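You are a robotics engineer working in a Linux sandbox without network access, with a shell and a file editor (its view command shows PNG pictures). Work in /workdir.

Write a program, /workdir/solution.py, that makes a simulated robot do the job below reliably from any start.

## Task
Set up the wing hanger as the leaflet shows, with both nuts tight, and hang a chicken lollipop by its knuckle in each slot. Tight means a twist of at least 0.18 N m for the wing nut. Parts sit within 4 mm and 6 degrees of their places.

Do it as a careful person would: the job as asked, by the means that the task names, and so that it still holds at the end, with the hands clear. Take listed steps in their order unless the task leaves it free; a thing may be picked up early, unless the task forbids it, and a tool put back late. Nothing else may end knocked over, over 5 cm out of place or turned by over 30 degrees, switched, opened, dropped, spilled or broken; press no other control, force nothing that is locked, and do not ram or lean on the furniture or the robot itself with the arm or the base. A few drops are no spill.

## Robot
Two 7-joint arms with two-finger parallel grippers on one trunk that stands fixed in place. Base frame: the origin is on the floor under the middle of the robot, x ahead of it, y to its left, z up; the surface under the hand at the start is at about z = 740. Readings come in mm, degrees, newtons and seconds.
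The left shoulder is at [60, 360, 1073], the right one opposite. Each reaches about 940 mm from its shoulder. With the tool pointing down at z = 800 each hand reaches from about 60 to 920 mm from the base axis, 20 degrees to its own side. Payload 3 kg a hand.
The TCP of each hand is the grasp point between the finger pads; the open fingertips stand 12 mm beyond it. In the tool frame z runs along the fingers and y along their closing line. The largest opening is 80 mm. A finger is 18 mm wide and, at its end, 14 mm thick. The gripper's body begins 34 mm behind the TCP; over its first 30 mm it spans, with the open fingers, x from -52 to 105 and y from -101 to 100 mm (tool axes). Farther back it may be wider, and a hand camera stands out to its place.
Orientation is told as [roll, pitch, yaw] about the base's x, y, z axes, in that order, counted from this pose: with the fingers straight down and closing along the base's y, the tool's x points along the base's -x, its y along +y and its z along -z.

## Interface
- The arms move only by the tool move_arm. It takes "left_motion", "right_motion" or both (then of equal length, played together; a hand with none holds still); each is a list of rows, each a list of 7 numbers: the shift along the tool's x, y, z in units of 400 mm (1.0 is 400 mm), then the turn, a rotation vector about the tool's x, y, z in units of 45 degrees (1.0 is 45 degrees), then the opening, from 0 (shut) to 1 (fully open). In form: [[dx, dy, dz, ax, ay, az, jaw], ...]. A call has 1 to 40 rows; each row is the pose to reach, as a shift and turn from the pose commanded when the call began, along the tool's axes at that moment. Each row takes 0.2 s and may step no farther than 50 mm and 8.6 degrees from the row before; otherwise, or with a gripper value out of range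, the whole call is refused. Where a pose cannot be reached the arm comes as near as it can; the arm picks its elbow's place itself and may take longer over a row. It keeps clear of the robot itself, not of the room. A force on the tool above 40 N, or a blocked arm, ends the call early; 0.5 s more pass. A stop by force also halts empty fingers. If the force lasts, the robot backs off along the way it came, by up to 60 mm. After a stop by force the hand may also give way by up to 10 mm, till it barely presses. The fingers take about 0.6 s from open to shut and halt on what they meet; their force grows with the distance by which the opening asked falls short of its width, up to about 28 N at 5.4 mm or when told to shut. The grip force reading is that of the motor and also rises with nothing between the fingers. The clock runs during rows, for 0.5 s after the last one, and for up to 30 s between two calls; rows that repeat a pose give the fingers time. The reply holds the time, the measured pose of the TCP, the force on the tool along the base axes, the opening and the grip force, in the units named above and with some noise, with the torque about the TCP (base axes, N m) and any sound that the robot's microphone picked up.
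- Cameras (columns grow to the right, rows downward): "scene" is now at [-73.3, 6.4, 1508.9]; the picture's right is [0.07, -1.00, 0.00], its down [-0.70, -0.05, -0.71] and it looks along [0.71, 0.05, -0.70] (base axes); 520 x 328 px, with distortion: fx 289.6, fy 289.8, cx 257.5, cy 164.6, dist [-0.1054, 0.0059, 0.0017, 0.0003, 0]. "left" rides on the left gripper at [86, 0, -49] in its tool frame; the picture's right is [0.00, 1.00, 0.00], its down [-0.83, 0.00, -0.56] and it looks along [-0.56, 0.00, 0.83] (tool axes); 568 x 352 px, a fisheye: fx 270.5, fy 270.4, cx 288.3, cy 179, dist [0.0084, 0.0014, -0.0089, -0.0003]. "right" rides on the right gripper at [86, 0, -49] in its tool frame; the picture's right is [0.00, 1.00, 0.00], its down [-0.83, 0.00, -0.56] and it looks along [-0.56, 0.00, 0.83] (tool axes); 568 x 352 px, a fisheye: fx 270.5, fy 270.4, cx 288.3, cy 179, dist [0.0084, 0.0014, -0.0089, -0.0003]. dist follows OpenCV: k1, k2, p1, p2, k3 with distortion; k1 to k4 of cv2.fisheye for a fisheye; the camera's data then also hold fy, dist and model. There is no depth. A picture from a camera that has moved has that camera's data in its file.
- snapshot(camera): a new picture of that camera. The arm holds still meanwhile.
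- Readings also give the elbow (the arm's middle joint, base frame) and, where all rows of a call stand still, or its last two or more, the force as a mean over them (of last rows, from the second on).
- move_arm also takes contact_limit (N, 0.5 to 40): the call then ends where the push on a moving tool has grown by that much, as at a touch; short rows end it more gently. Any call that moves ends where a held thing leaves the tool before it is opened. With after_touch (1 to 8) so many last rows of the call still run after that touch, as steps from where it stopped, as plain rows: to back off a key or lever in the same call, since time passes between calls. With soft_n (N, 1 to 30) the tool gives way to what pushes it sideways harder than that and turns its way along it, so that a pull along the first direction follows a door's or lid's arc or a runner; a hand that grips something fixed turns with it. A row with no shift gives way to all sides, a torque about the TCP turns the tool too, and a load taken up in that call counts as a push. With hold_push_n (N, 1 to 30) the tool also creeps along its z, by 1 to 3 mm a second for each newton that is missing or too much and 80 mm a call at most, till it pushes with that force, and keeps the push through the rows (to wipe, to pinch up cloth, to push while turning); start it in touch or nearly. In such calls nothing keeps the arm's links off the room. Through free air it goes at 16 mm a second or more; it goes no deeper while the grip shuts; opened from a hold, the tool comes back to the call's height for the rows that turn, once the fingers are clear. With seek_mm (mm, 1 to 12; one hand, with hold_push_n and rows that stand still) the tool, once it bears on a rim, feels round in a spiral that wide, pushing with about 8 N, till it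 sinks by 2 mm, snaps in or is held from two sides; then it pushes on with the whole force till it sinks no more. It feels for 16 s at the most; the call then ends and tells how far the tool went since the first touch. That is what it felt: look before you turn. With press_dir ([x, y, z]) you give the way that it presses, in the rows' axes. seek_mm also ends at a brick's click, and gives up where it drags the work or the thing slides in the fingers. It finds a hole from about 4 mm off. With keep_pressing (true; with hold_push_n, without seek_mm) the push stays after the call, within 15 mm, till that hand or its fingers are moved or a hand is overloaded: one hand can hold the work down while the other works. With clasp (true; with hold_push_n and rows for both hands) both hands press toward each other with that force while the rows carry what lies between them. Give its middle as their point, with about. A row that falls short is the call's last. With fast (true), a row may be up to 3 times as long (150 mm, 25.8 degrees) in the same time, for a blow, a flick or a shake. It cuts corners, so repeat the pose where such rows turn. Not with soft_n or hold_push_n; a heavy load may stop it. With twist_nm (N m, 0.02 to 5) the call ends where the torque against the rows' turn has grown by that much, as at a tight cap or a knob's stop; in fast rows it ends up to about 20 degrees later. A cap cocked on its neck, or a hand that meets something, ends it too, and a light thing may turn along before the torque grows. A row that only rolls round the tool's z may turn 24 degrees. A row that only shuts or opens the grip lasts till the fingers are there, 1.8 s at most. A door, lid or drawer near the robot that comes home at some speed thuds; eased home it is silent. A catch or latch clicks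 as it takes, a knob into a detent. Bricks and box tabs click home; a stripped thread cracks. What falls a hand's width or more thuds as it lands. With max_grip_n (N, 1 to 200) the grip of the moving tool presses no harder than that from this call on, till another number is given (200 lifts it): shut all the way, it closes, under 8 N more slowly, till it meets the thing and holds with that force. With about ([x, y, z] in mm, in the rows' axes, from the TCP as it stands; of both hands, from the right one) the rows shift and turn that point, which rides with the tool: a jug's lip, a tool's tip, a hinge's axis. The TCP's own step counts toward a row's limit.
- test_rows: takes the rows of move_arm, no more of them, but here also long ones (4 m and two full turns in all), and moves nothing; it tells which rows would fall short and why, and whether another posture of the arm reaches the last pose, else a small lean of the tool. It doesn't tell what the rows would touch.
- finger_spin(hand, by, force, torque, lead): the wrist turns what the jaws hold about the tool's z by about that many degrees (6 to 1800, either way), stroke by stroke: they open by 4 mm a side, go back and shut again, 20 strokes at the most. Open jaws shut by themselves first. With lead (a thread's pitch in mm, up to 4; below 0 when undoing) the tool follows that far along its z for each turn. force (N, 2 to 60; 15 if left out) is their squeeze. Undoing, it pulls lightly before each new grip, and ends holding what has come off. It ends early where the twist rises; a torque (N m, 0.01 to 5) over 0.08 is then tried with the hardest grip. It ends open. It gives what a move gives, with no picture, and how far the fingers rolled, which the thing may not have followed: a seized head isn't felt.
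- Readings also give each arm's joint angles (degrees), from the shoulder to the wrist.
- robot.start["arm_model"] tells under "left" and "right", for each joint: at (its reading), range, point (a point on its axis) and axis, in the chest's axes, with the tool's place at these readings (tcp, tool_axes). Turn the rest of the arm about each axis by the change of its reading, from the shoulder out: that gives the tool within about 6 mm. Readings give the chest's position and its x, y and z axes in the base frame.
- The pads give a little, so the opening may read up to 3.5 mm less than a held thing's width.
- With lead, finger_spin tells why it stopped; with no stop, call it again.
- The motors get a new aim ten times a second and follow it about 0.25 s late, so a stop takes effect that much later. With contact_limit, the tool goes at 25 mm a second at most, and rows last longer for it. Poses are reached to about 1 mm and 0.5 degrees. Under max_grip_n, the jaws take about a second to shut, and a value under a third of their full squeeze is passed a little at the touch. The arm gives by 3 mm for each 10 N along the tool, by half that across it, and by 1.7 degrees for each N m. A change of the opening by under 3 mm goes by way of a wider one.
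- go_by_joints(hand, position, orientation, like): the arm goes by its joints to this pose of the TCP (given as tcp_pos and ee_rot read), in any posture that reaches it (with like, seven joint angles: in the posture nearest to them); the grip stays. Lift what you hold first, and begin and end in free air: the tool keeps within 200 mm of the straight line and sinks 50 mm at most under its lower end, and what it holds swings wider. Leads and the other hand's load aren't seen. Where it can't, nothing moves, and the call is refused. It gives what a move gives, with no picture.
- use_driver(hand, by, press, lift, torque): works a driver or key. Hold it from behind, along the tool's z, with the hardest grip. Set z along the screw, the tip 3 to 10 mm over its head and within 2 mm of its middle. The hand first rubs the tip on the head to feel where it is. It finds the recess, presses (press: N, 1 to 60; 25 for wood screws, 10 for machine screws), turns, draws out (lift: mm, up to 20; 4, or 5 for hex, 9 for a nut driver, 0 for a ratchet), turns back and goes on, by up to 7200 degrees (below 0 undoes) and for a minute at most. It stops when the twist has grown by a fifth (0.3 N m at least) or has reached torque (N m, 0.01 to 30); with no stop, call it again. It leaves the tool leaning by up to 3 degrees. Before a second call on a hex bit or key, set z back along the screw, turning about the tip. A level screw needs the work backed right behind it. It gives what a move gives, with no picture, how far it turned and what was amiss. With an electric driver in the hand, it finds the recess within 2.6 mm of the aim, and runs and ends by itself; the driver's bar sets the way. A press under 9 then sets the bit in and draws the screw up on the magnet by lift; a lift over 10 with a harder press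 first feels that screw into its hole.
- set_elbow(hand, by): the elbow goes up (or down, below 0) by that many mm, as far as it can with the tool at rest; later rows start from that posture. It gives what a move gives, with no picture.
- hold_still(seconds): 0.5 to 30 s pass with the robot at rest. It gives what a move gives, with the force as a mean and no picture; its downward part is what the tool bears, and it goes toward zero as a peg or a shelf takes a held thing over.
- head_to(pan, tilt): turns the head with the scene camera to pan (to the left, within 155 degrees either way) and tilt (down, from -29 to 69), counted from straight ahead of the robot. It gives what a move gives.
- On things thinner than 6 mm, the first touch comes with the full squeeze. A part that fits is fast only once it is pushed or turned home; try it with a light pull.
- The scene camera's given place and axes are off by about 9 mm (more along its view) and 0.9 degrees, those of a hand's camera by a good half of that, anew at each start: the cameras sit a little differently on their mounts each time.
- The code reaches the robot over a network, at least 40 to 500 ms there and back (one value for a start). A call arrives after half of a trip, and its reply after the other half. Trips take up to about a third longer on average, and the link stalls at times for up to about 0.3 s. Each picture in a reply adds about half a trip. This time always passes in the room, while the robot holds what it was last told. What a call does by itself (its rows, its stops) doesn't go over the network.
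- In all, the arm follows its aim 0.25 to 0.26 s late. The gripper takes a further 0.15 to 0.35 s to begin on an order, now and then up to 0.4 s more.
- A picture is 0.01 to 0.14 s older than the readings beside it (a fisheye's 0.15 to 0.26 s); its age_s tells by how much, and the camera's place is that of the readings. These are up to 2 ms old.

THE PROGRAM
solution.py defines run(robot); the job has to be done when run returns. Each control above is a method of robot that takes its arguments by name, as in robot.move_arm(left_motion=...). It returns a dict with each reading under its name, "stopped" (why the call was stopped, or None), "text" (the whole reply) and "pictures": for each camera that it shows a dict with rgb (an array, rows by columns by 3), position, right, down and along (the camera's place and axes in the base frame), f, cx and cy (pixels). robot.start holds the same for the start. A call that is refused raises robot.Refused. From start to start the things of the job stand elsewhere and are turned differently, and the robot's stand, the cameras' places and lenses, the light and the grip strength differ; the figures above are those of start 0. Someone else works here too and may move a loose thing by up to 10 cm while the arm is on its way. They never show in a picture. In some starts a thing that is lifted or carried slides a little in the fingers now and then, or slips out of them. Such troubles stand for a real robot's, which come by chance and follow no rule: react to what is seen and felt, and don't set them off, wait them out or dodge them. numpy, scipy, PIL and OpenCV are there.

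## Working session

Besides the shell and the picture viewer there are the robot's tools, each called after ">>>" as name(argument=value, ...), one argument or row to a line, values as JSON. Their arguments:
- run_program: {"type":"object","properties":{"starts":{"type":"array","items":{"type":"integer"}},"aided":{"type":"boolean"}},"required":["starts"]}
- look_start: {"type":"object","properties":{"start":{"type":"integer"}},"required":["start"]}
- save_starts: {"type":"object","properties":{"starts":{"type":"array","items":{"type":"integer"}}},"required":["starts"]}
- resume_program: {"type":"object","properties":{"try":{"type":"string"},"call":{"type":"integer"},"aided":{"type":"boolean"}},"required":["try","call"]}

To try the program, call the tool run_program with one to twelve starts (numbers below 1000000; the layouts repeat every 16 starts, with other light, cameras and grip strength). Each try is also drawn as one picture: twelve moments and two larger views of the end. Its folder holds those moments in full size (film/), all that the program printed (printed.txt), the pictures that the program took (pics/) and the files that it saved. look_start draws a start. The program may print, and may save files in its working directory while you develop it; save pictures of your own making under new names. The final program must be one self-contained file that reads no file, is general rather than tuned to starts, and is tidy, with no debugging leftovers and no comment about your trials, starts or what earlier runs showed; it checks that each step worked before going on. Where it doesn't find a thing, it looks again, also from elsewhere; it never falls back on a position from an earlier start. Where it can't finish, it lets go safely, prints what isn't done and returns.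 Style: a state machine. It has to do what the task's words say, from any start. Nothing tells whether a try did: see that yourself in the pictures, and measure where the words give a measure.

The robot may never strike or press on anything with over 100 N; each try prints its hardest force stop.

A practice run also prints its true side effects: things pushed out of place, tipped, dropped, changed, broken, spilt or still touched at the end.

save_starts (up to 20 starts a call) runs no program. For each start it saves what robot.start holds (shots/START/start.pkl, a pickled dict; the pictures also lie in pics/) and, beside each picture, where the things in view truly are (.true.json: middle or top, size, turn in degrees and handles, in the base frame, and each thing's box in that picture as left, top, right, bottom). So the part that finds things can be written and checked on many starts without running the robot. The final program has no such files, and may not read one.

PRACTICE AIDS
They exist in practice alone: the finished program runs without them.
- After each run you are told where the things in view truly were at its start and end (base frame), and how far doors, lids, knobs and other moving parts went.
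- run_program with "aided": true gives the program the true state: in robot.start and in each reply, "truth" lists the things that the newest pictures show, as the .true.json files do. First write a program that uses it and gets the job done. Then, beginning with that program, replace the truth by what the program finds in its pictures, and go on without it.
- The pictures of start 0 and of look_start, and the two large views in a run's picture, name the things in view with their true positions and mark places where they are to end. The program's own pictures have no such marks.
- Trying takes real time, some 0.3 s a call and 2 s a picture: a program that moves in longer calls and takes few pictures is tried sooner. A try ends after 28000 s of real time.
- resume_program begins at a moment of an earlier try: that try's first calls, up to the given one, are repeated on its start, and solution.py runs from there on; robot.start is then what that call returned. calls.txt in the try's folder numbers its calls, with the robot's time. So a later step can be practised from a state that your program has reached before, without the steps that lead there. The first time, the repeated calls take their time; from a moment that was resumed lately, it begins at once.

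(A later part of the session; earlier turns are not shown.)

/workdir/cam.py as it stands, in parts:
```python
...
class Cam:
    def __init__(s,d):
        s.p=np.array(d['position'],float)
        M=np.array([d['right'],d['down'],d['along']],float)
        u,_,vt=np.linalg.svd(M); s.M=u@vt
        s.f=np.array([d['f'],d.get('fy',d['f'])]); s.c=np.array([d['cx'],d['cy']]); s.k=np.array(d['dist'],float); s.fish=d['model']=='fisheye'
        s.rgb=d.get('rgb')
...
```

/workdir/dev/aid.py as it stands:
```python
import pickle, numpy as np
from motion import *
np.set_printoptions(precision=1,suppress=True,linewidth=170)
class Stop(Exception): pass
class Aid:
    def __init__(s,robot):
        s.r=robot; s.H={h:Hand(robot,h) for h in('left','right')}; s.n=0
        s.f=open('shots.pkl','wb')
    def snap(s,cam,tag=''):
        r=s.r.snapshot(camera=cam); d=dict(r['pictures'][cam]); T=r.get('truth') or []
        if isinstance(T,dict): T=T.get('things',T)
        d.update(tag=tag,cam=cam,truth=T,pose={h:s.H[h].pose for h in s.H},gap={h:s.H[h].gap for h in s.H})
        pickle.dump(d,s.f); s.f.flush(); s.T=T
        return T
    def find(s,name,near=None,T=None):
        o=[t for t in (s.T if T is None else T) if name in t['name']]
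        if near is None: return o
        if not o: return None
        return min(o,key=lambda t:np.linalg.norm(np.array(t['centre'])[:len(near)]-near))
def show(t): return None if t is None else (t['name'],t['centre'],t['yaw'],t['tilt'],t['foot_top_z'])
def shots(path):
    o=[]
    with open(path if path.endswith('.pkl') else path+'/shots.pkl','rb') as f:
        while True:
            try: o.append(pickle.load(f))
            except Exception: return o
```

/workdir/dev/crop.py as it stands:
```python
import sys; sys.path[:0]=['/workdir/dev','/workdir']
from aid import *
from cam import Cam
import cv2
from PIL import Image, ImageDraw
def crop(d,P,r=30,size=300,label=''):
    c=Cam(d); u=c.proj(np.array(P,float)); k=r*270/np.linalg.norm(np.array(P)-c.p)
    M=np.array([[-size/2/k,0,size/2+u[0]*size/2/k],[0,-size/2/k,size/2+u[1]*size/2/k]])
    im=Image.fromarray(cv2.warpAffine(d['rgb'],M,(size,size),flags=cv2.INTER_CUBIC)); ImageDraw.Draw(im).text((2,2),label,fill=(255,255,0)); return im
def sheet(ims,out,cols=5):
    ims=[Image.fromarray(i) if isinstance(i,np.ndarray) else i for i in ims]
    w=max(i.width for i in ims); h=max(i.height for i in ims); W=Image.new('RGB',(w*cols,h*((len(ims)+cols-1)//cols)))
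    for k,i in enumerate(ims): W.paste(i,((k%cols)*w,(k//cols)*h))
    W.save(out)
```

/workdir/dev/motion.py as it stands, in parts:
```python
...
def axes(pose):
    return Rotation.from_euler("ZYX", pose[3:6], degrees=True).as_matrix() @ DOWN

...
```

```bash
cd /workdir; for s in 0 14; do cut -c1-190 runs/013_start$s/log.txt; done; for s in 4 7 11; do echo == $s; tail -7 runs/013_start$s/log.txt | cut -c1-330; done
```

```text
--- variant 0 58 200 ('wing nut', [615.0, 459.0, 747.0], 179.0, 96, [734.0, 759.0]) a 89.0
20s down l [615.4, 462.4, 752.6, -91.0, 0.0, -0.4] F [0.1, -0.1, 0.5] T [0.0, -0.01, 0.01] gap 48.0 0.0
22s grip l [615.4, 462.4, 752.6, -91.0, 0.0, -0.4] F [0.2, 0.8, 0.4] T [0.01, 0.01, -0.01] gap 30.3 28.1
('wing nut', [615.0, 459.0, 747.0], 178.0, 96, [734.0, 759.0])
24s lying lifted off [ 0.4 -4.2 -5.7] yaw 178.0 tilt 96 gap 30.3 F [-0.7 -0.3  0. ]
32s lying turned off [-0.6 -2.5 -6.3] yaw 11.0 tilt 38 gap 30.3 F [ 0.5 -0.8  0. ]
35s placed l [579.1, 331.3, 770.1, 90.2, 57.9, -0.0] F [-0.5, 0.1, 0.9] T [0.06, -0.01, -0.01] gap 30.3 27.2 >> ['stopped in row 8 (left hand): TOUCH; cmd now lies on th']
('wing nut', [579.0, 328.0, 764.0], 11.0, 38, [749.0, 779.0])
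RESULT ('wing nut', [578.0, 336.0, 760.0], 19.0, 0, [750.0, 770.0])
laid ('wing nut', [579.0, 330.0, 756.0], -91.0, 117, [745.0, 768.0])
--- variant 15 52 200 ('wing nut', [579.0, 330.0, 756.0], -91.0, 117, [745.0, 768.0]) a -1.0
67s  l [583.1, 329.8, 859.9, 160.4, -13.2, -0.1] F [0.5, -0.1, -0.6] T [-0.02, 0.0, 0.01] gap 48.3 0.1 >> ['left hand out of reach, approached as far as the arm can: row 23 (row 23: joint 2,
67s FAIL trans l [583.1, 329.8, 859.9, 160.4, -13.2, -0.1] F [0.5, -0.1, -0.6] T [-0.02, 0.0, 0.01] gap 48.3 0.1 >> ['left hand out of reach, approached as far as the arm can: row 23 (row 23
--- variant 0 58 200 ('wing nut', [443.0, 223.0, 747.0], 89.0, 96, [734.0, 759.0]) a 179.0
19s  l [438.8, 224.2, 752.5, -1.0, 0.2, 0.0] F [0.5, 0.4, -0.3] T [0.01, 0.04, 0.02] gap 48.1 0.0 >> ['stops so far: 1, the hardest at 40 N', 'stopped in row 5 (left hand): the force on the 
20s  l [438.7, 224.3, 752.6, -1.0, 0.3, 0.0] F [0.3, 0.6, -0.1] T [-0.01, -0.01, 0.01] gap 48.1 0.1 >> ['stops so far: 1, the hardest at 40 N']
20s down l [438.7, 224.3, 752.6, -1.0, 0.3, 0.0] F [0.3, 0.6, -0.1] T [-0.01, -0.01, 0.01] gap 48.1 0.1 >> ['stops so far: 1, the hardest at 40 N']
21s  l [438.7, 224.3, 752.8, -1.0, 0.2, 0.0] F [-1.0, -0.4, -0.1] T [0.01, -0.01, 0.05] gap 29.9 22.2 >> ['stops so far: 1, the hardest at 40 N']
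23s  l [438.7, 224.3, 752.8, -1.0, 0.2, 0.0] F [-0.1, 0.2, -0.6] T [0.01, 0.0, -0.01] gap 29.9 23.6 >> ['stops so far: 1, the hardest at 40 N']
23s grip l [438.7, 224.3, 752.8, -1.0, 0.2, 0.0] F [-0.1, 0.2, -0.6] T [0.01, 0.0, -0.01] gap 29.9 23.6 >> ['stops so far: 1, the hardest at 40 N']
('wing nut', [443.0, 224.0, 748.0], 88.0, 94, [734.0, 761.0])
24s  l [438.2, 224.8, 799.2, -1.0, 0.3, 0.0] F [-0.2, -0.6, 0.3] T [-0.01, -0.01, 0.0] gap 29.9 22.9 >> ['stops so far: 1, the hardest at 40 N']
24s lying lifted off [ 4.8  0.2 -5.2] yaw 88.0 tilt 94 gap 29.9 F [-0.2 -0.6  0.3]
30s  l [529.2, 295.4, 789.9, 89.6, 57.9, -0.2] F [-0.3, 0.4, 0.2] T [-0.01, -0.02, 0.01] gap 29.9 22.7 >> ['stops so far: 1, the hardest at 40 N']
30s lying turned off [-0.2 -1.4 -6.9] yaw 163.0 tilt 36 gap 29.9 F [-0.3  0.4  0.2]
33s  l [530.3, 295.5, 770.1, 90.1, 57.8, -0.1] F [0.2, -0.1, 1.0] T [0.01, -0.01, -0.02] gap 29.9 22.8 >> ['stops so far: 1, the hardest at 40 N', 'stopped in row 8 (left hand): TOUCH; cmd n
33s placed l [530.3, 295.5, 770.1, 90.1, 57.8, -0.1] F [0.2, -0.1, 1.0] T [0.01, -0.01, -0.02] gap 29.9 22.8 >> ['stops so far: 1, the hardest at 40 N', 'stopped in row 8 (left hand): TOUCH;
('wing nut', [530.0, 294.0, 763.0], 164.0, 36, [748.0, 779.0])
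34s  l [530.1, 294.5, 771.2, 90.1, 57.9, -0.1] F [0.0, -0.4, -0.4] T [-0.03, 0.01, -0.01] gap 29.9 22.8 >> ['stops so far: 1, the hardest at 40 N']
35s  l [530.1, 294.5, 771.2, 90.1, 57.9, -0.1] F [-0.1, -0.1, -0.6] T [0.01, 0.0, 0.0] gap 43.9 0.0 >> ['stops so far: 1, the hardest at 40 N']
36s  l [530.1, 294.5, 771.2, 90.1, 57.9, -0.1] F [0.1, 0.7, 0.1] T [0.02, -0.03, -0.03] gap 43.9 0.0 >> ['stops so far: 1, the hardest at 40 N']
39s  l [530.1, 294.5, 849.8, 89.8, 0.1, -0.0] F [-0.2, -0.4, 0.0] T [0.0, -0.01, 0.01] gap 43.9 0.0 >> ['stops so far: 1, the hardest at 40 N']
RESULT ('wing nut', [531.0, 300.0, 760.0], 159.0, 0, [750.0, 770.0])
41s  l [531.1, 299.2, 821.3, 68.8, 35.0, 0.0] F [-0.1, 0.2, -0.3] T [-0.04, 0.03, -0.01] gap 48.2 0.1 >> ['stops so far: 1, the hardest at 40 N']
42s  l [530.9, 299.4, 767.1, 68.9, 35.1, 0.1] F [-0.1, 0.4, 0.2] T [-0.01, -0.02, 0.02] gap 48.2 0.1 >> ['stops so far: 1, the hardest at 40 N']
43s  l [530.9, 299.4, 767.3, 68.9, 35.1, 0.1] F [-0.1, 0.2, 0.8] T [-0.01, 0.0, -0.01] gap 48.2 0.1 >> ['stops so far: 1, the hardest at 40 N']
44s  l [530.9, 299.3, 767.2, 68.9, 35.1, 0.1] F [-0.2, 0.0, 0.5] T [0.02, 0.01, 0.02] gap 48.2 0.1 >> ['stops so far: 1, the hardest at 40 N']
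45s  l [531.0, 300.5, 767.0, 69.1, 34.9, -0.3] F [-0.7, 0.5, -0.2] T [-0.02, 0.02, 0.01] gap 48.2 0.1 >> ['stops so far: 1, the hardest at 40 N']
47s  l [531.0, 300.4, 767.0, 69.1, 35.0, -0.3] F [-0.3, -0.3, -0.6] T [0.02, 0.01, -0.03] gap 31.1 23.4 >> ['stops so far: 1, the hardest at 40 N']
48s  l [530.4, 300.2, 820.8, 68.8, 35.4, 0.0] F [-0.2, 0.0, 0.0] T [0.02, 0.0, -0.02] gap 31.1 22.9 >> ['stops so far: 1, the hardest at 40 N']
54s  l [529.3, 294.0, 781.7, 0.3, -34.8, -0.3] F [0.7, -0.8, -0.3] T [0.02, 0.02, 0.0] gap 31.1 23.2 >> ['stops so far: 1, the hardest at 40 N']
56s  l [529.3, 294.3, 765.3, -0.2, -34.7, -0.2] F [0.6, 0.0, 0.3] T [-0.02, -0.01, -0.03] gap 31.1 23.4 >> ['stops so far: 1, the hardest at 40 N', 'stopped in row 7 (left hand): TOUCH; cmd 
57s  l [529.3, 294.2, 765.4, -0.2, -34.7, -0.2] F [0.4, -0.3, 0.1] T [0.03, 0.0, -0.01] gap 48.3 0.0 >> ['stops so far: 1, the hardest at 40 N']
58s  l [529.3, 294.3, 765.4, -0.2, -34.7, -0.2] F [0.8, -0.1, 0.5] T [0.02, -0.01, 0.01] gap 48.3 0.2 >> ['stops so far: 1, the hardest at 40 N']
60s  l [529.7, 295.2, 850.6, 0.2, -0.1, 0.0] F [-0.5, 0.0, 0.4] T [-0.01, -0.04, 0.0] gap 48.3 0.1 >> ['stops so far: 1, the hardest at 40 N']
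laid ('wing nut', [529.0, 294.0, 756.0], 91.0, 117, [745.0, 768.0])
--- variant 15 52 200 ('wing nut', [529.0, 294.0, 756.0], 91.0, 117, [745.0, 768.0]) a 1.0
66s  l [532.9, 295.0, 860.1, 158.9, -13.1, 0.0] F [-0.2, 0.1, 0.5] T [0.0, -0.01, -0.03] gap 48.3 0.0 >> ['left hand out of reach, approached as far as the arm can: row 23 (row 23: joint 2, 
66s FAIL trans l [532.9, 295.0, 860.1, 158.9, -13.1, 0.0] F [-0.2, 0.1, 0.5] T [0.0, -0.01, -0.03] gap 48.3 0.0 >> ['left hand out of reach, approached as far as the arm can: row 23 (row 23:
== 4
111s seated l [730.0, 34.7, 842.7, 0.0, 0.1, 0.2] F [0.0, 3.1, 0.8] T [0.16, 0.03, -0.03] gap 13.3 43.9 >> ['stopped in row 9 (left hand): TOUCH; cmd now lies on th']
('hanger post', [730.0, 35.0, 812.0], -90.0, 0, [754.0, 871.0])
('slotted rail', [580.0, -50.0, 761.0], -90.0, 0, [750.0, 772.0])
134s gripped r [579.6, -49.5, 769.6, 89.8, 0.2, -0.1] F [-0.6, -0.7, 1.3] T [-0.2, 0.19, 0.03] gap 10.1 43.4
134s rail gripped off [ 0.4 -0.5 -8.6] yaw -90.0 tilt 0 gap 10.1 F [-0.6 -0.7  1.3]
137s  r [580.3, -47.9, 876.0, 90.2, -0.3, -0.1] F [-0.7, 0.6, 0.9] T [0.0, -0.06, -0.02] gap 0.0 31.7 >> ['stopped in row 10 (right hand): the held thing left the']
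137s FAIL lift r [580.3, -47.9, 876.0, 90.2, -0.3, -0.1] F [-0.7, 0.6, 0.9] T [0.0, -0.06, -0.02] gap 0.0 31.7 >> ['stopped in row 10 (right hand): the held thing left the']
== 7
('wing nut', [730.0, 134.0, 873.0], -82.0, 1, [862.0, 883.0])
PAN ('drip pan', [730.0, 12.0, 766.0], -90.0, 0, [750.0, 782.0])
PAN by posts [730.   11.5 812.5] -0.0
PAN by posts [730.   11.5 812.5] -0.0
slot 1 69 ('left', 0, array([ 525., -171.,  792.]), array([ 525., -171.,  829.,    0.,    0.,    0.]))
489s  l [727.5, 133.9, 940.9, 99.7, 0.2, -0.1] F [-0.1, 1.1, -0.4] T [-0.06, 0.03, -0.01] gap 0.0 0.1 >> ['left hand out of reach, approached as far as the arm can: row 1 (row 1: joint 7 at its end (1 is at the shoulder); short by 26.0 mm and 7.0 degrees)']
489s FAIL trans l [727.5, 133.9, 940.9, 99.7, 0.2, -0.1] F [-0.1, 1.1, -0.4] T [-0.06, 0.03, -0.01] gap 0.0 0.1 >> ['left hand out of reach, approached as far as the arm can: row 1 (row 1: joint 7 at its end (1 is at the shoulder); short by 26.0 mm and 7.0 degrees)']
== 11
652s finger_spin l [729.0, 185.0, 883.4, 189.9, 0.3, -0.4] F [-0.1, 1.0, 0.4] T [-0.02, 0.03, -0.03] gap 50.7 0.0 >> ['fingers rolled: 482.0', 'strokes: 7']
652s spun off [  1.    0.  -14.4] yaw 10.0 tilt 0 gap 50.7 F [-0.1  1.   0.4]
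658s  l [729.8, 184.6, 936.0, 102.1, 0.1, -0.2] F [0.1, 0.1, 0.7] T [0.0, -0.01, 0.0] gap 50.7 0.0 >> ['left hand out of reach, approached as far as the arm can: row 12 (row 12: joint 7 at its end (1 is at the shoulder); short by 0.0 mm and 7.0 degrees)']
('wing nut', [730.0, 185.0, 869.0], 10.0, 0, [859.0, 879.0])
slot 1 69 ('left', 0, array([ 526., -100.,  792.]), array([ 526., -100.,  829.,    0.,    0.,    0.]))
660s  l [729.7, 184.7, 935.8, 102.1, 0.1, -0.1] F [0.1, 0.2, -0.5] T [0.0, 0.01, 0.02] gap 50.7 0.0 >> ['left hand out of reach, approached as far as the arm can: row 1 (row 1: joint 7 at its end (1 is at the shoulder); short by 28.0 mm and 8.0 degrees)']
660s FAIL trans l [729.7, 184.7, 935.8, 102.1, 0.1, -0.1] F [0.1, 0.2, -0.5] T [0.0, 0.01, 0.02] gap 50.7 0.0 >> ['left hand out of reach, approached as far as the arm can: row 1 (row 1: joint 7 at its end (1 is at the shoulder); short by 28.0 mm and 8.0 degrees)']
```

```bash
cd /workdir; grep -E "tighten" runs/013_start{7,8,11}/log.txt | sed -E 's/.*start([0-9]+).*\[[^,]+,[^,]+, ([^,]+), ([^,]+),.*T \[[^,]+,[^,]+, ([^]]+)\] gap (.*)/\1:\3:\4/' | tr '\n' ' '; echo; grep -A40 "^slot" runs/013_start8/log.txt | grep -v "gripped [lr]" | cut -c1-135 | head -64
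```

```text
7:-9.2:0.06 7:-11.3:0.08 7:-13.3:0.05 7:-15.3:0.12 7:-17.1:0.07 7:-19.1:0.11 7:-21.0:0.15 7:-23.2:0.15 7:-24.9:0.11 7:-26.9:0.2 7:-28.9:0.29 7:-30.9:0.25 7:-33.0:0.3 7:-34.7:0.33 7:-36.8:0.31 7:-38.7:0.38 8:-14.3:0.07 8:-16.4:0.11 8:-18.3:0.11 8:-20.2:0.15 8:-22.1:0.18 8:-24.3:0.21 8:-26.0:0.21 8:-28.1:0.2 8:-30.0:0.29 8:-32.1:0.27 8:-33.9:0.29 8:-36.1:0.31 8:-38.0:0.34 8:-39.9:0.38 11:-10.4:0.07 11:-12.6:0.07 11:-14.4:0.09 11:-16.4:0.11 11:-18.3:0.12 11:-20.5:0.16 11:-22.2:0.16 11:-24.3:0.16 11:-26.1:0.22 11:-28.4:0.22 11:-30.0:0.26 11:-32.2:0.28 11:-34.0:0.32 11:-36.3:0.32 11:-38.1:0.37 
slot 1 69 ('left', 0, array([ 587., -120.,  792.]), array([ 587., -120.,  829.,    0.,    0.,    0.]))
354s lol gripped off [ -0.2   0.4 -36.8] yaw 101.0 tilt 0 gap 15.8 F [ 0.2 -0.1  0.8]
356s lol lifted off [ -0.5   0.3 -36.9] yaw 101.0 tilt 1 gap 15.8 F [ 0.  -0.3 -0.2]
360s lol before off [ -1.2   0.2 -36.7] yaw 101.0 tilt 1 gap 15.8 F [ 0.  -0.1 -0.7]
367s slid l [705.9, 130.2, 877.9, 0.2, 0.0, -0.2] F [-0.2, -0.2, 0.2] T [0.01, 0.01, 0.02] gap 15.8 35.2
368s lowered l [705.2, 130.3, 870.2, 0.2, 0.1, -0.1] F [-0.1, -0.7, -0.2] T [0.05, -0.02, 0.01] gap 15.8 35.6 >> ['stopped in row 4 (le
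('chicken lollipop', [705.0, 130.0, 832.0], 101.0, 0, [790.0, 874.0])
PAN by posts [679.5  60.  812. ] 0.22918189575410042
slot 1 23 ('left', 0, array([ 503., -206.,  796.]), array([ 503., -206.,  833.,    0.,    0.,    0.]))
382s lol gripped off [  0.3  -0.3 -37.1] yaw -179.0 tilt 0 gap 15.5 F [0.2 1.2 0.8]
384s lol lifted off [  0.6  -0.4 -37.4] yaw -179.0 tilt 0 gap 15.5 F [ 0.  -0.2 -0.6]
389s lol before off [  0.6  -0.4 -36.6] yaw -179.0 tilt 0 gap 15.5 F [ 0.  -0.3 -0.3]
396s slid l [706.4, 82.5, 877.6, 0.2, 0.1, -0.1] F [0.2, 0.3, 0.5] T [-0.02, 0.01, 0.0] gap 15.5 34.9
398s lowered l [707.3, 82.3, 870.1, 0.2, 0.1, 0.0] F [0.5, -0.5, 0.0] T [-0.01, -0.03, 0.02] gap 15.5 34.3 >> ['stopped in row 5 (left 
('chicken lollipop', [707.0, 82.0, 832.0], -179.0, 0, [790.0, 874.0])
PAN by posts [679.5  60.  812. ] 0.22918189575410042
slot 1 -23 ('right', 0, array([ 654., -180.,  796.]), array([ 654., -180.,  833.,    0.,    0.,    0.]))
416s lol gripped off [ -0.3   0.3 -31.9] yaw -90.0 tilt 0 gap 15.8 F [-0.5  0.5  0.6]
418s lol lifted off [ -0.5   0.1 -31.3] yaw -90.0 tilt 0 gap 15.8 F [ 0.2 -1.  -0.4]
422s lol before off [ -0.9   0.  -31.7] yaw -60.0 tilt 0 gap 15.8 F [-1.   0.5 -1.1]
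427s slid r [708.5, 37.9, 871.8, 0.2, 0.2, 0.0] F [0.7, 0.4, -0.3] T [0.03, -0.02, 0.03] gap 15.8 34.6
428s lowered r [708.5, 38.1, 869.9, 0.2, 0.2, 0.0] F [-1.1, 0.4, -0.3] T [0.02, -0.02, -0.01] gap 15.8 34.7 >> ['stopped in row 3 (righ
('chicken lollipop', [707.0, 37.0, 832.0], -59.0, 0, [790.0, 874.0])
PAN by posts [679.5  60.  812. ] 0.22918189575410042
slot 1 -69 ('right', 0, array([ 721., -180.,  796.]), array([ 721., -180.,  833.,    0.,    0.,    0.]))
443s lol gripped off [ -0.5  -0.9 -38. ] yaw -90.0 tilt 1 gap 15.7 F [0.  0.2 0.7]
445s lol lifted off [ -0.6  -0.3 -37.2] yaw -90.0 tilt 1 gap 15.7 F [-0.8 -0.4 -0.9]
449s lol before off [ -0.3  -0.5 -37.4] yaw -90.0 tilt 1 gap 15.7 F [-0.8 -1.  -0.6]
455s slid r [706.3, -8.2, 878.1, 0.1, -0.3, 0.0] F [1.2, 1.1, -0.5] T [-0.03, -0.06, 0.0] gap 15.7 34.6
456s lowered r [706.0, -9.0, 870.4, 0.1, -0.2, -0.0] F [1.6, 0.3, 0.7] T [0.02, -0.03, -0.02] gap 15.7 34.4 >> ['stopped in row 4 (righ
('chicken lollipop', [706.0, -9.0, 832.0], -90.0, 0, [790.0, 874.0])
slot -1 69 ('right', 0, array([ 440., -234.,  782.]), array([ 440., -234.,  819.,    0.,    0.,    0.]))
470s lol gripped off [ -0.3  -0.2 -36.6] yaw -1.0 tilt 0 gap 15.7 F [-0.1  0.1 -0.7]
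472s lol lifted off [ -0.7  -0.8 -36.7] yaw -1.0 tilt 1 gap 15.7 F [ 0.  -0.4  0.1]
477s lol before off [  0.   -0.2 -36.9] yaw -1.0 tilt 1 gap 15.7 F [-0.9  0.2 -1.4]
483s slid r [653.2, 129.2, 877.0, 0.1, -0.1, 0.2] F [0.4, -0.1, -0.8] T [-0.02, -0.01, 0.04] gap 15.7 35.2
485s lowered r [653.4, 128.6, 870.3, 0.3, 0.0, 0.2] F [-0.6, 0.3, -0.2] T [-0.03, 0.01, 0.0] gap 15.7 34.8 >> ['stopped in row 4 (right
('chicken lollipop', [652.0, 128.0, 832.0], -1.0, 0, [790.0, 875.0])
slot -1 23 ('right', 0, array([ 587., -250.,  796.]), array([ 587., -250.,  833.,    0.,    0.,    0.]))
500s lol gripped off [ -0.4   0.5 -36.9] yaw -90.0 tilt 1 gap 15.6 F [ 0.  -0.2 -0.2]
503s lol lifted off [ -0.8   0.3 -36.1] yaw -90.0 tilt 1 gap 15.6 F [ 0.2  0.2 -0.6]
507s lol before off [ -1.    0.5 -36.6] yaw -90.0 tilt 1 gap 15.6 F [ 0.3 -0.3  0.2]
511s slid r [651.8, 82.9, 876.2, -0.1, 0.1, -0.2] F [0.4, 0.0, 0.4] T [0.02, -0.01, -0.03] gap 15.6 35.1
513s lowered r [652.0, 83.7, 870.2, -0.1, 0.0, -0.2] F [0.6, -0.1, -0.8] T [0.01, 0.02, 0.04] gap 15.6 35.0 >> ['stopped in row 4 (righ
('chicken lollipop', [651.0, 84.0, 832.0], -90.0, 0, [790.0, 875.0])
slot -1 -23 ('right', 0, array([ 654., -250.,  796.]), array([ 654., -250.,  833.,    0.,    0.,    0.]))
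527s lol gripped off [  0.4   0.3 -36.7] yaw -90.0 tilt 0 gap 15.8 F [-0.2  0.3 -0.3]
529s lol lifted off [  0.6  -0.2 -36.8] yaw -90.0 tilt 0 gap 15.8 F [ 0.2 -0.6 -0.8]
533s lol before off [ -0.3   0.4 -36.6] yaw -90.0 tilt 0 gap 15.8 F [ 0.8  1.2 -0.6]
540s slid r [653.3, 35.8, 875.8, -0.1, 0.2, -0.0] F [-0.1, -0.7, -0.5] T [0.0, 0.0, 0.03] gap 15.8 34.4
541s lowered r [653.5, 36.9, 870.2, -0.1, 0.2, -0.0] F [0.0, -0.2, 0.7] T [-0.01, 0.03, -0.01] gap 15.8 35.5 >> ['stopped in row 4 (rig
('chicken lollipop', [652.0, 36.0, 832.0], -90.0, 0, [790.0, 874.0])
slot -1 -69 ('right', 0, array([ 733., -333.,  788.]), array([ 733., -333.,  825.,    0.,    0.,    0.]))
554s lol gripped off [  0.   -0.6 -37.7] yaw -79.0 tilt 1 gap 15.4 F [-0.5 -0.7  0.2]
556s lol lifted off [  0.   -0.7 -38. ] yaw -79.0 tilt 1 gap 15.4 F [ 0.4 -0.1 -0.4]
561s lol before off [ -0.1  -1.  -37.8] yaw -79.0 tilt 1 gap 15.4 F [-1.2  0.  -0.2]
565s slid r [652.9, -10.3, 877.4, -0.1, 0.0, 0.0] F [-0.6, 0.1, -0.2] T [0.01, -0.01, 0.02] gap 15.4 34.9
567s lowered r [653.0, -8.7, 870.1, 0.0, 0.0, 0.0] F [0.0, 0.8, -0.4] T [0.02, -0.04, -0.01] gap 15.4 34.8 >> ['stopped in row 5 (right
('chicken lollipop', [653.0, -10.0, 832.0], -79.0, 0, [790.0, 874.0])
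```

```bash
cd /workdir; python - <<'EOF'
import sys; sys.path[:0]=['/workdir/dev','/workdir']
from crop import *
S=shots('runs/013_start8'); ims=[np.ascontiguousarray(d['rgb'][::-1,::-1]) for d in S if d['tag']=='cal'][7:]
ims+=[np.ascontiguousarray([d for d in S if d['tag']==t][0]['rgb'][::-1,::-1]) for t in('post far','post near','post over','rail near','rail over')]
sheet(ims,'v/a.png',3)
EOF
```

```text
(no output)
```

View /workdir/v/a.png

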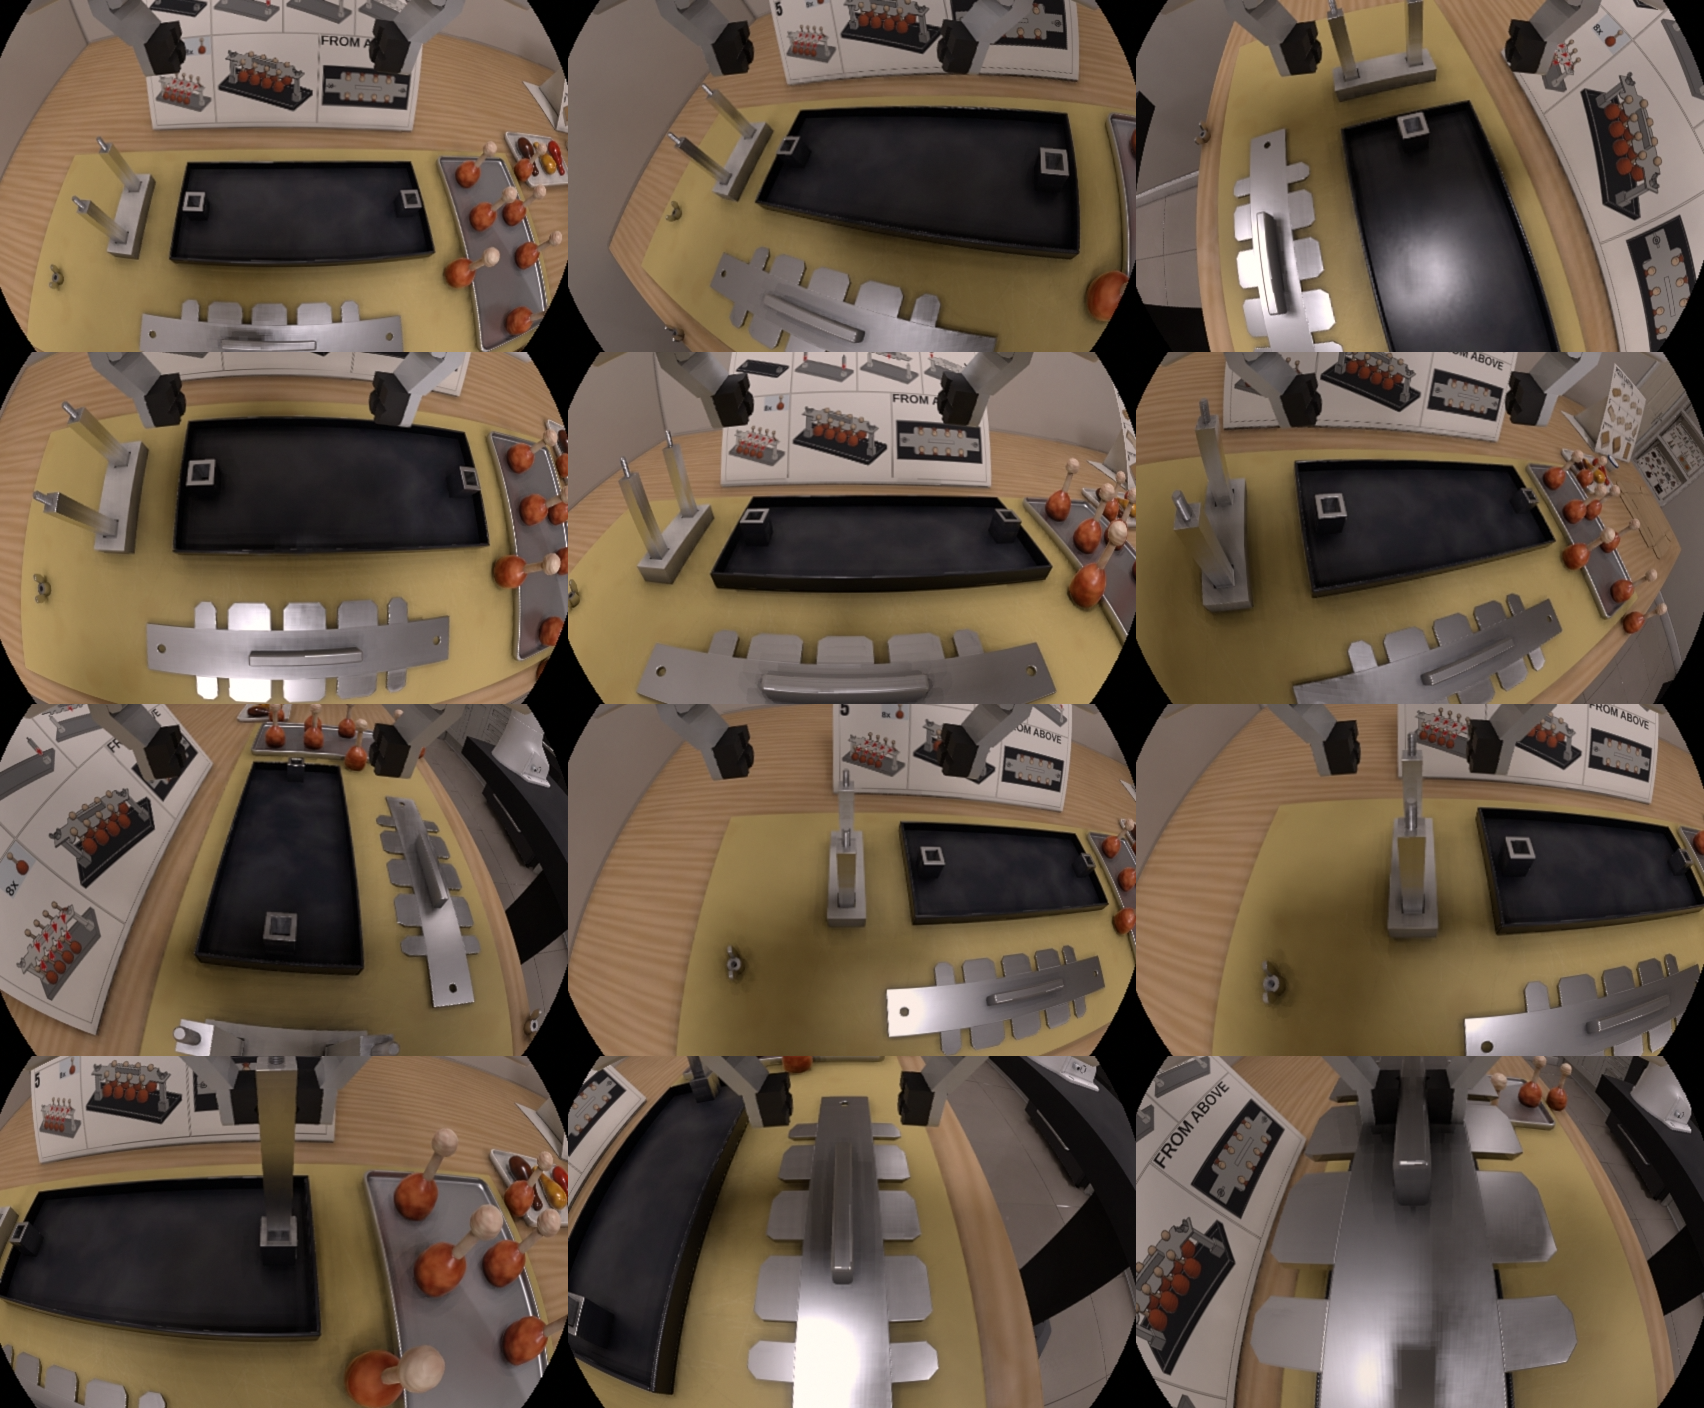

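```bash
cd /workdir; cat > dev/vision.py <<'EOF'
import cv2
import numpy as np
from scipy.spatial.transform import Rotation
from motion import *
cv2.setNumThreads(1)

def unit(v):
    return v / (np.linalg.norm(v, axis=-1, keepdims=True) + 1e-9)

def turn_of(pose):
    return Rotation.from_euler("ZYX", pose[..., 3:6], degrees=True).as_matrix()

def sample(image, uv):
    flat = np.ascontiguousarray(uv, np.float32).reshape(-1, 2)
    pad = np.zeros((-len(flat) % 1024, 2), np.float32)
    found = cv2.remap(image, np.concatenate([flat, pad]).reshape(-1, 1024, 2), None, cv2.INTER_LINEAR,
                      borderMode=cv2.BORDER_REPLICATE)
    return found.reshape(-1, *image.shape[2:])[:len(flat)].reshape(*uv.shape[:-1], *image.shape[2:])

class View:
    def __init__(self, picture, mount=np.zeros(6), tool=None, gap=80.0):
        self.picture, self.tool, self.gap = picture, tool, gap
        self.focal = np.array([picture["f"], picture["fy"]])
        self.middle = np.array([picture["cx"], picture["cy"]])
        self.dist = np.array(picture["dist"], float)
        self.fisheye = picture["model"] == "fisheye"
        self.rgb = np.asarray(picture["rgb"], np.float32)
        self.size = np.array(self.rgb.shape[1::-1])
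        u, _, vt = np.linalg.svd(np.array([picture["right"], picture["down"], picture["along"]], float))
        self.told = np.array(picture["position"], float), u @ vt
        self.remount(mount)
        soft = cv2.GaussianBlur(self.rgb, (0, 0), 0.6)
        light = np.sqrt(soft.mean(2) + 4)
        log = np.log(cv2.GaussianBlur(self.rgb, (0, 0), 0.8) + 20)
        self.tone = np.dstack([light / 4, 2.5 * (log[..., 0] - log[..., 1]), 2.0 * (log[..., 1] - log[..., 2])])
        self.flows = {}

    def remount(self, mount):
        origin, frame = self.told
        self.origin = origin + mount[:3] @ frame
        self.frame = Rotation.from_rotvec(mount[3:6], degrees=True).as_matrix().T @ frame

    def project(self, points):
        q = (points - self.origin) @ self.frame.T
        k = self.dist
        if self.fisheye:
            r = np.hypot(q[..., 0], q[..., 1]) + 1e-9
            t = np.minimum(np.arctan2(r, q[..., 2]), 1.4)
            s = t * t
            m = q[..., :2] * (t * (1 + s * (k[0] + s * (k[1] + s * (k[2] + s * k[3])))) / r)[..., None]
        else:
            x, y = np.moveaxis(q[..., :2] / np.maximum(q[..., 2:], 1.0), -1, 0)
            s = np.minimum(x * x + y * y, 2.0)
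            g = 1 + s * (k[0] + s * (k[1] + s * k[4]))
            m = np.stack([x * g + 2 * k[2] * x * y + k[3] * (s + 2 * x * x),
                          y * g + k[2] * (s + 2 * y * y) + 2 * k[3] * x * y], -1)
        return m * self.focal + self.middle

    def shows(self, points, margin=3):
        uv = self.project(points)
        inside = ((uv > margin) & (uv < self.size - 1 - margin)).all(-1)
        if self.fisheye:
            inside &= np.linalg.norm(uv - self.middle, axis=-1) < 1.0 * self.focal[0] - margin
        return inside

    def flow(self, blur):
        if blur not in self.flows:
            gx = cv2.Sobel(self.tone, cv2.CV_32F, 1, 0, scale=0.25)
            gy = cv2.Sobel(self.tone, cv2.CV_32F, 0, 1, scale=0.25)
            xx, yy, xy = (gx * gx).sum(2), (gy * gy).sum(2), (gx * gy).sum(2)
            flow = np.dstack([xx - yy, 2 * xy]) / (xx + yy + 0.15 ** 2)[..., None]
            self.flows[blur] = cv2.GaussianBlur(flow, (0, 0), blur) if blur else flow
        return self.flows[blur]

    def trace(self, uv, normal, sign, reach):
        steps = np.arange(-reach - 1.5, reach + 1.6, 0.5)
        along = normal[:, ::-1] * [1, -1]
        line = uv[:, None] + steps[:, None] * normal[:, None]
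        tone = sum(sample(self.tone, line + k * along[:, None]) for k in (-1, 0, 1)) / 3
        change = tone[:, 4:] - tone[:, :-4]
        strength = np.where(sign[:, None] == 0, np.linalg.norm(change, axis=2), sign[:, None] * change[..., 0])
        steps = steps[2:-2]
        a, b, c = strength[:, :-2], strength[:, 1:-1], strength[:, 2:]
        peaks = np.where((b >= a) & (b > c) & (b > 0), np.sqrt(np.abs(b)), 0) * np.exp(-0.5 * (steps[1:-1] / reach) ** 2)
        i, best = np.arange(len(uv)), peaks.argmax(1)
        a, b, c = a[i, best], b[i, best], c[i, best]
        shift = steps[1:-1][best] + np.clip(0.25 * (a - c) / np.minimum(a - 2 * b + c, -1e-6), -0.5, 0.5)
        return shift, np.where(peaks[i, best] > 0, b * b / (b * b + 0.15 ** 2), 0)

class Edges:
    """Straight edges between two faces. kinds: 'rim' seen when face one faces the eye, 'outline' when just one does."""
    def __init__(self, rows):
        self.point, self.tangent, self.one, self.other, self.sign, self.crease = (np.array(c, float) for c in zip(*rows))
    def seen(self, eye):
        ray = unit(eye - self.point)
        one, other = (ray * self.one).sum(1) > 0.03, (ray * self.other).sum(1) > 0.03
        keep = (one != other) | (one & other & (self.crease > 0))
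        keep &= one | (self.crease < 2)
        return self.point[keep], (self.tangent * np.where(one, 1, -1)[:, None])[keep], self.sign[keep]

def edge(a, b, one, other, step, sign=0, crease=0):
    a, b = np.array(a, float), np.array(b, float)
    n = max(1, round(np.linalg.norm(b - a) / step))
    return [(a + (b - a) * (i + 0.5) / n, unit(b - a), one, other, sign, crease) for i in range(n)]

Z = np.array([0.0, 0.0, 1.0])

def face(corners, z, step, sign=0):
    """The edges of a level top face whose corners run anticlockwise."""
    pts = [np.array([x, y, z], float) for x, y in corners]
    return [row for a, b in zip(pts, pts[1:] + pts[:1]) for row in edge(a, b, Z, Z, step, sign, 2)]

def block(corners, z0, z1, step, sign=0, crease=0, foot=True):
    pts = [np.array([x, y, 0], float) for x, y in corners]
    walls = [unit(np.cross(b - a, Z)) for a, b in zip(pts, pts[1:] + pts[:1])]
    rows = []
    for i, (a, b) in enumerate(zip(pts, pts[1:] + pts[:1])):
        rows += edge(a + z1 * Z, b + z1 * Z, Z, walls[i], step, sign, crease)
        rows += edge(a + z1 * Z, a + z0 * Z, walls[i], walls[i - 1], step, sign, crease)
        if foot:
            rows += edge(a + z0 * Z, b + z0 * Z, walls[i], -Z, step, sign, crease)
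    return rows

def box(x, y, dx, dy):
    return [(x - dx / 2, y - dy / 2), (x + dx / 2, y - dy / 2), (x + dx / 2, y + dy / 2), (x - dx / 2, y + dy / 2)]

def ring(x, y, radius, n):
    return [(x + radius * np.cos(a), y + radius * np.sin(a)) for a in np.arange(n) * 2 * np.pi / n]

class Cone:
    def __init__(self, r0, z0, r1, z1, n):
        part = (np.arange(n) + 0.5) / n
        self.r, self.z, self.slope = r0 + (r1 - r0) * part, z0 + (z1 - z0) * part, (r0 - r1) / (z1 - z0)
    def seen(self, eye):
        cos = (self.r - self.slope * (eye[2] - self.z)) / (np.hypot(*eye[:2]) + 1e-9)
        keep = np.tile(np.abs(cos) < 0.95, 2)
        spread = np.arccos(np.clip(cos, -1, 1))
        angle = np.arctan2(eye[1], eye[0]) + np.r_[spread, -spread]
        out = np.stack([np.cos(angle), np.sin(angle), 0 * angle], 1)
        point = out * np.tile(self.r, 2)[:, None] + np.tile(self.z, 2)[:, None] * Z
        return point[keep], unit(np.cross(eye - point, out + self.slope * Z))[keep], np.zeros(keep.sum())

class Ball:
    def __init__(self, z, radius, n):
        self.centre, self.radius, self.angle = z * Z, radius, np.arange(n) * 2 * np.pi / n
    def seen(self, eye):
        ray = unit(eye - self.centre)
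        a = unit(np.cross(ray, [0.3, 0.1, 1.0]))
        out = np.outer(np.cos(self.angle), a) + np.outer(np.sin(self.angle), np.cross(ray, a))
        sin = self.radius / np.linalg.norm(eye - self.centre)
        return self.centre + self.radius * (out * np.sqrt(1 - sin * sin) + ray * sin), np.cross(ray, out), np.zeros(len(out))

def contour(shape, view, pose):
    turn = turn_of(pose)
    eye = (view.origin - pose[:3]) @ turn
    point, tangent, sign = (np.concatenate(c) for c in zip(*(part.seen(eye) for part in shape)))
    keep = view.shows(point @ turn.T + pose[:3]) & ~view.hidden(point @ turn.T + pose[:3])
    return point[keep], tangent[keep], sign[keep], len(keep)

def _hidden(self, points):
    if self.tool is None:
        return np.zeros(points.shape[:-1], bool)
    frame = axes(self.tool)
    eye, p = (self.origin - self.tool[:3]) @ frame, (points - self.tool[:3]) @ frame
    hidden = np.zeros(points.shape[:-1], bool)
    for x in (10.0, 0.0, -10.0):
        part = (x - eye[0]) / np.minimum(p[..., 0] - eye[0], -1e-6)
        y = np.abs(eye[1] + part * (p[..., 1] - eye[1])) - self.gap / 2
        z = eye[2] + part * (p[..., 2] - eye[2])
        hidden |= (part < 1) & (z < 13.5) & (y > -1) & (y < 15.5 + np.maximum(0, -z) * 1.1)
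    return hidden
View.hidden = _hidden

def imaged(view, point, tangent, pose):
    turn = turn_of(pose)
    p = point @ turn.T + pose[:3]
    uv = view.project(p)
    along = unit(view.project(p + 0.2 * tangent @ turn.T) - uv)
    return uv, along[:, ::-1] * [-1, 1]

def likeness(shape, views, pose):
    total = count = 0
    for view in views:
        point, tangent, _, _ = contour(shape, view, pose)
        if len(point):
            uv, n = imaged(view, point, tangent, pose)
            want = np.stack([n[:, 0] ** 2 - n[:, 1] ** 2, 2 * n[:, 0] * n[:, 1]], 1)
            total += (sample(view.flow(0), uv) * want).sum()
            count += len(point)
    return total / (count + 4)

def scan(shape, view, pose, shifts, blur):
    """How well the shape fits the picture at the pose moved by each of the shifts."""
    point, tangent, _, _ = contour(shape, view, pose)
    if len(point) < 6:
        return np.zeros(len(shifts))
    _, n = imaged(view, point, tangent, pose)
    want = np.stack([n[:, 0] ** 2 - n[:, 1] ** 2, 2 * n[:, 0] * n[:, 1]], 1)
    uv = view.project((point @ turn_of(pose).T + pose[:3])[None] + shifts[:, None])
    inside = ((uv > 0) & (uv < view.size - 1)).all(-1)
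    return ((sample(view.flow(blur), uv) * want).sum(2) * inside).sum(1) / (len(point) + 4)

def grid(span, step):
    xs, ys = (np.arange(-(s // step), s // step + 1) * step for s in np.broadcast_to(span, 2))
    return np.array([(x, y, 0.0) for x in xs for y in ys])

def solve(shape, views, start, spread, reaches, set_mount=False):
    """Gauss-Newton fit of the shape's edges to the pictures. start holds the pose and, with set_mount, the camera's mount."""
    x, free = np.array(start, float), np.flatnonzero(spread)
    prior = 1 / np.array(spread, float)[free] ** 2
    for reach in reaches:
        marks = []
        for view in views:
            if set_mount: view.remount(x[6:])
            point, tangent, sign, _ = contour(shape, view, x[:6])
            if len(point):
                uv, normal = imaged(view, point, tangent, x[:6])
                shift, weight = view.trace(uv, normal, sign, reach)
                marks.append((view, point, uv + shift[:, None] * normal, normal, weight))
        if not marks:
            break
        def misses(x):
            turn, out = turn_of(x[:6]), []
            for view, point, target, normal, _ in marks:
                if set_mount: view.remount(x[6:])
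                out.append(((view.project(point @ turn.T + x[:3]) - target) * normal).sum(1))
            return np.concatenate(out)
        weight = np.concatenate([m[4] for m in marks])
        miss = misses(x)
        slope = np.stack([(misses(x + 0.01 * np.eye(len(x))[i]) - miss) / 0.01 for i in free], 1)
        step = np.zeros(len(free))
        for scale in (reach, reach / 2, reach / 3, reach / 3, reach / 4):
            w = weight / (1 + ((miss + slope @ step) / max(scale, 0.5)) ** 2) ** 2
            step = -np.linalg.solve((slope.T * w) @ slope + np.diag(prior), (slope.T * w) @ miss + prior * (x - start)[free])
        x[free] += step
    solve.last = (miss + slope @ step, weight, (slope.T * w) @ slope + np.diag(prior)) if marks else None
    if set_mount:
        for view in views: view.remount(x[6:])
    return x
EOF
cat > dev/dbg.py <<'EOF'
import sys,glob,time,pickle,os; sys.path[:0]=['/workdir/dev','/workdir']
from vision import *
from aid import shots, show
from crop import sheet
from PIL import Image, ImageDraw
np.set_printoptions(precision=2,suppress=True,linewidth=170)
def mk(d,mount=None):
    c=d['cam']
    if c=='scene': return View(d)
    return View(d,np.zeros(6) if mount is None else mount[c],d['pose'][c],d['gap'][c])
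def draw(v,items,centre=None,r=None,size=360,label=''):
    if centre is None: M=np.array([[-1.,0,v.size[0]-1],[0,-1,v.size[1]-1]])*size/360; wh=tuple((v.size*size/360).astype(int))
    else:
        u=v.project(np.array(centre[:3],float)); k=size/2/(r*v.focal[0]/np.linalg.norm(np.array(centre[:3])-v.origin))
        M=np.array([[-k,0,size/2+u[0]*k],[0,-k,size/2+u[1]*k]]); wh=(size,size)
    if not v.fisheye: M=-M; M[:,2]+=wh
    im=Image.fromarray(cv2.warpAffine(np.clip(v.rgb*1.25,0,255).astype(np.uint8),M,wh,flags=cv2.INTER_CUBIC)); D=ImageDraw.Draw(im)
    for (shape,pose),col in zip(items,[(0,255,0),(255,0,255),(0,255,255),(255,0,0)]*9):
        if pose is None: continue
        p,t,s,_=contour(shape,v,pose)
        if len(p):
            uv,n=imaged(v,p,t,pose)
            for q in uv@M[:,:2].T+M[:,2]: D.ellipse([q[0]-.8,q[1]-.8,q[0]+.8,q[1]+.8],fill=col)
    D.text((2,2),label,fill=(255,255,0)); return im
def tr(d,name,near=None):
    o=[t for t in d['truth'] if name in t['name']]
    if near is None: return o
    return min(o,key=lambda t:np.linalg.norm(np.array(t['centre'])[:len(near)]-near)) if o else None
EOF
cat > dev/t1.py <<'EOF'
from dbg import *
def pan(h=18,L=300,W=130,o=22.6,i=15,top=32):
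    rows=block(box(0,0,W,L),0,h,7,sign=1)
    for y in(125,-125): rows+=face(box(0,y,o,o),top,4,-1)+face(box(0,y,i,i),top,4,1)
    return [Edges(rows)]
if __name__=='__main__':
  S=shots('runs/013_start8'); P=np.mean([t['centre'] for t in tr(S[0],'hanger post')],0)+[10,-215,-58]
  V=[mk(d) for d in S if d['tag']=='cal' and d['cam']=='left']
  t=time.time(); x=solve(pan(),V,np.r_[P,np.zeros(9)],[20,20,10,5,0,0,10,10,10,1,1,1],[16,12,8,5,3,2,2,1.5],True); print(x,time.time()-t)
  m,w,H=solve.last; print(np.percentile(abs(m[w>.3]),[50,80,95]),np.sqrt(np.diag(np.linalg.inv(H)))*.4)
  sheet([draw(V[i],[(pan(),x[:6])],size=540) for i in(1,3,4,6)],'v/a.png',2)
EOF
python dev/t1.py
```

```text
[680.35  59.87 749.64   0.02   0.     0.    -1.46  -9.56  -7.12   0.14   0.33   0.28] 0.1646268367767334
[0.42 0.98 1.48] [0.07 0.05 0.14 0.05 0.16 0.13 0.13 0.02 0.04 0.04]
```

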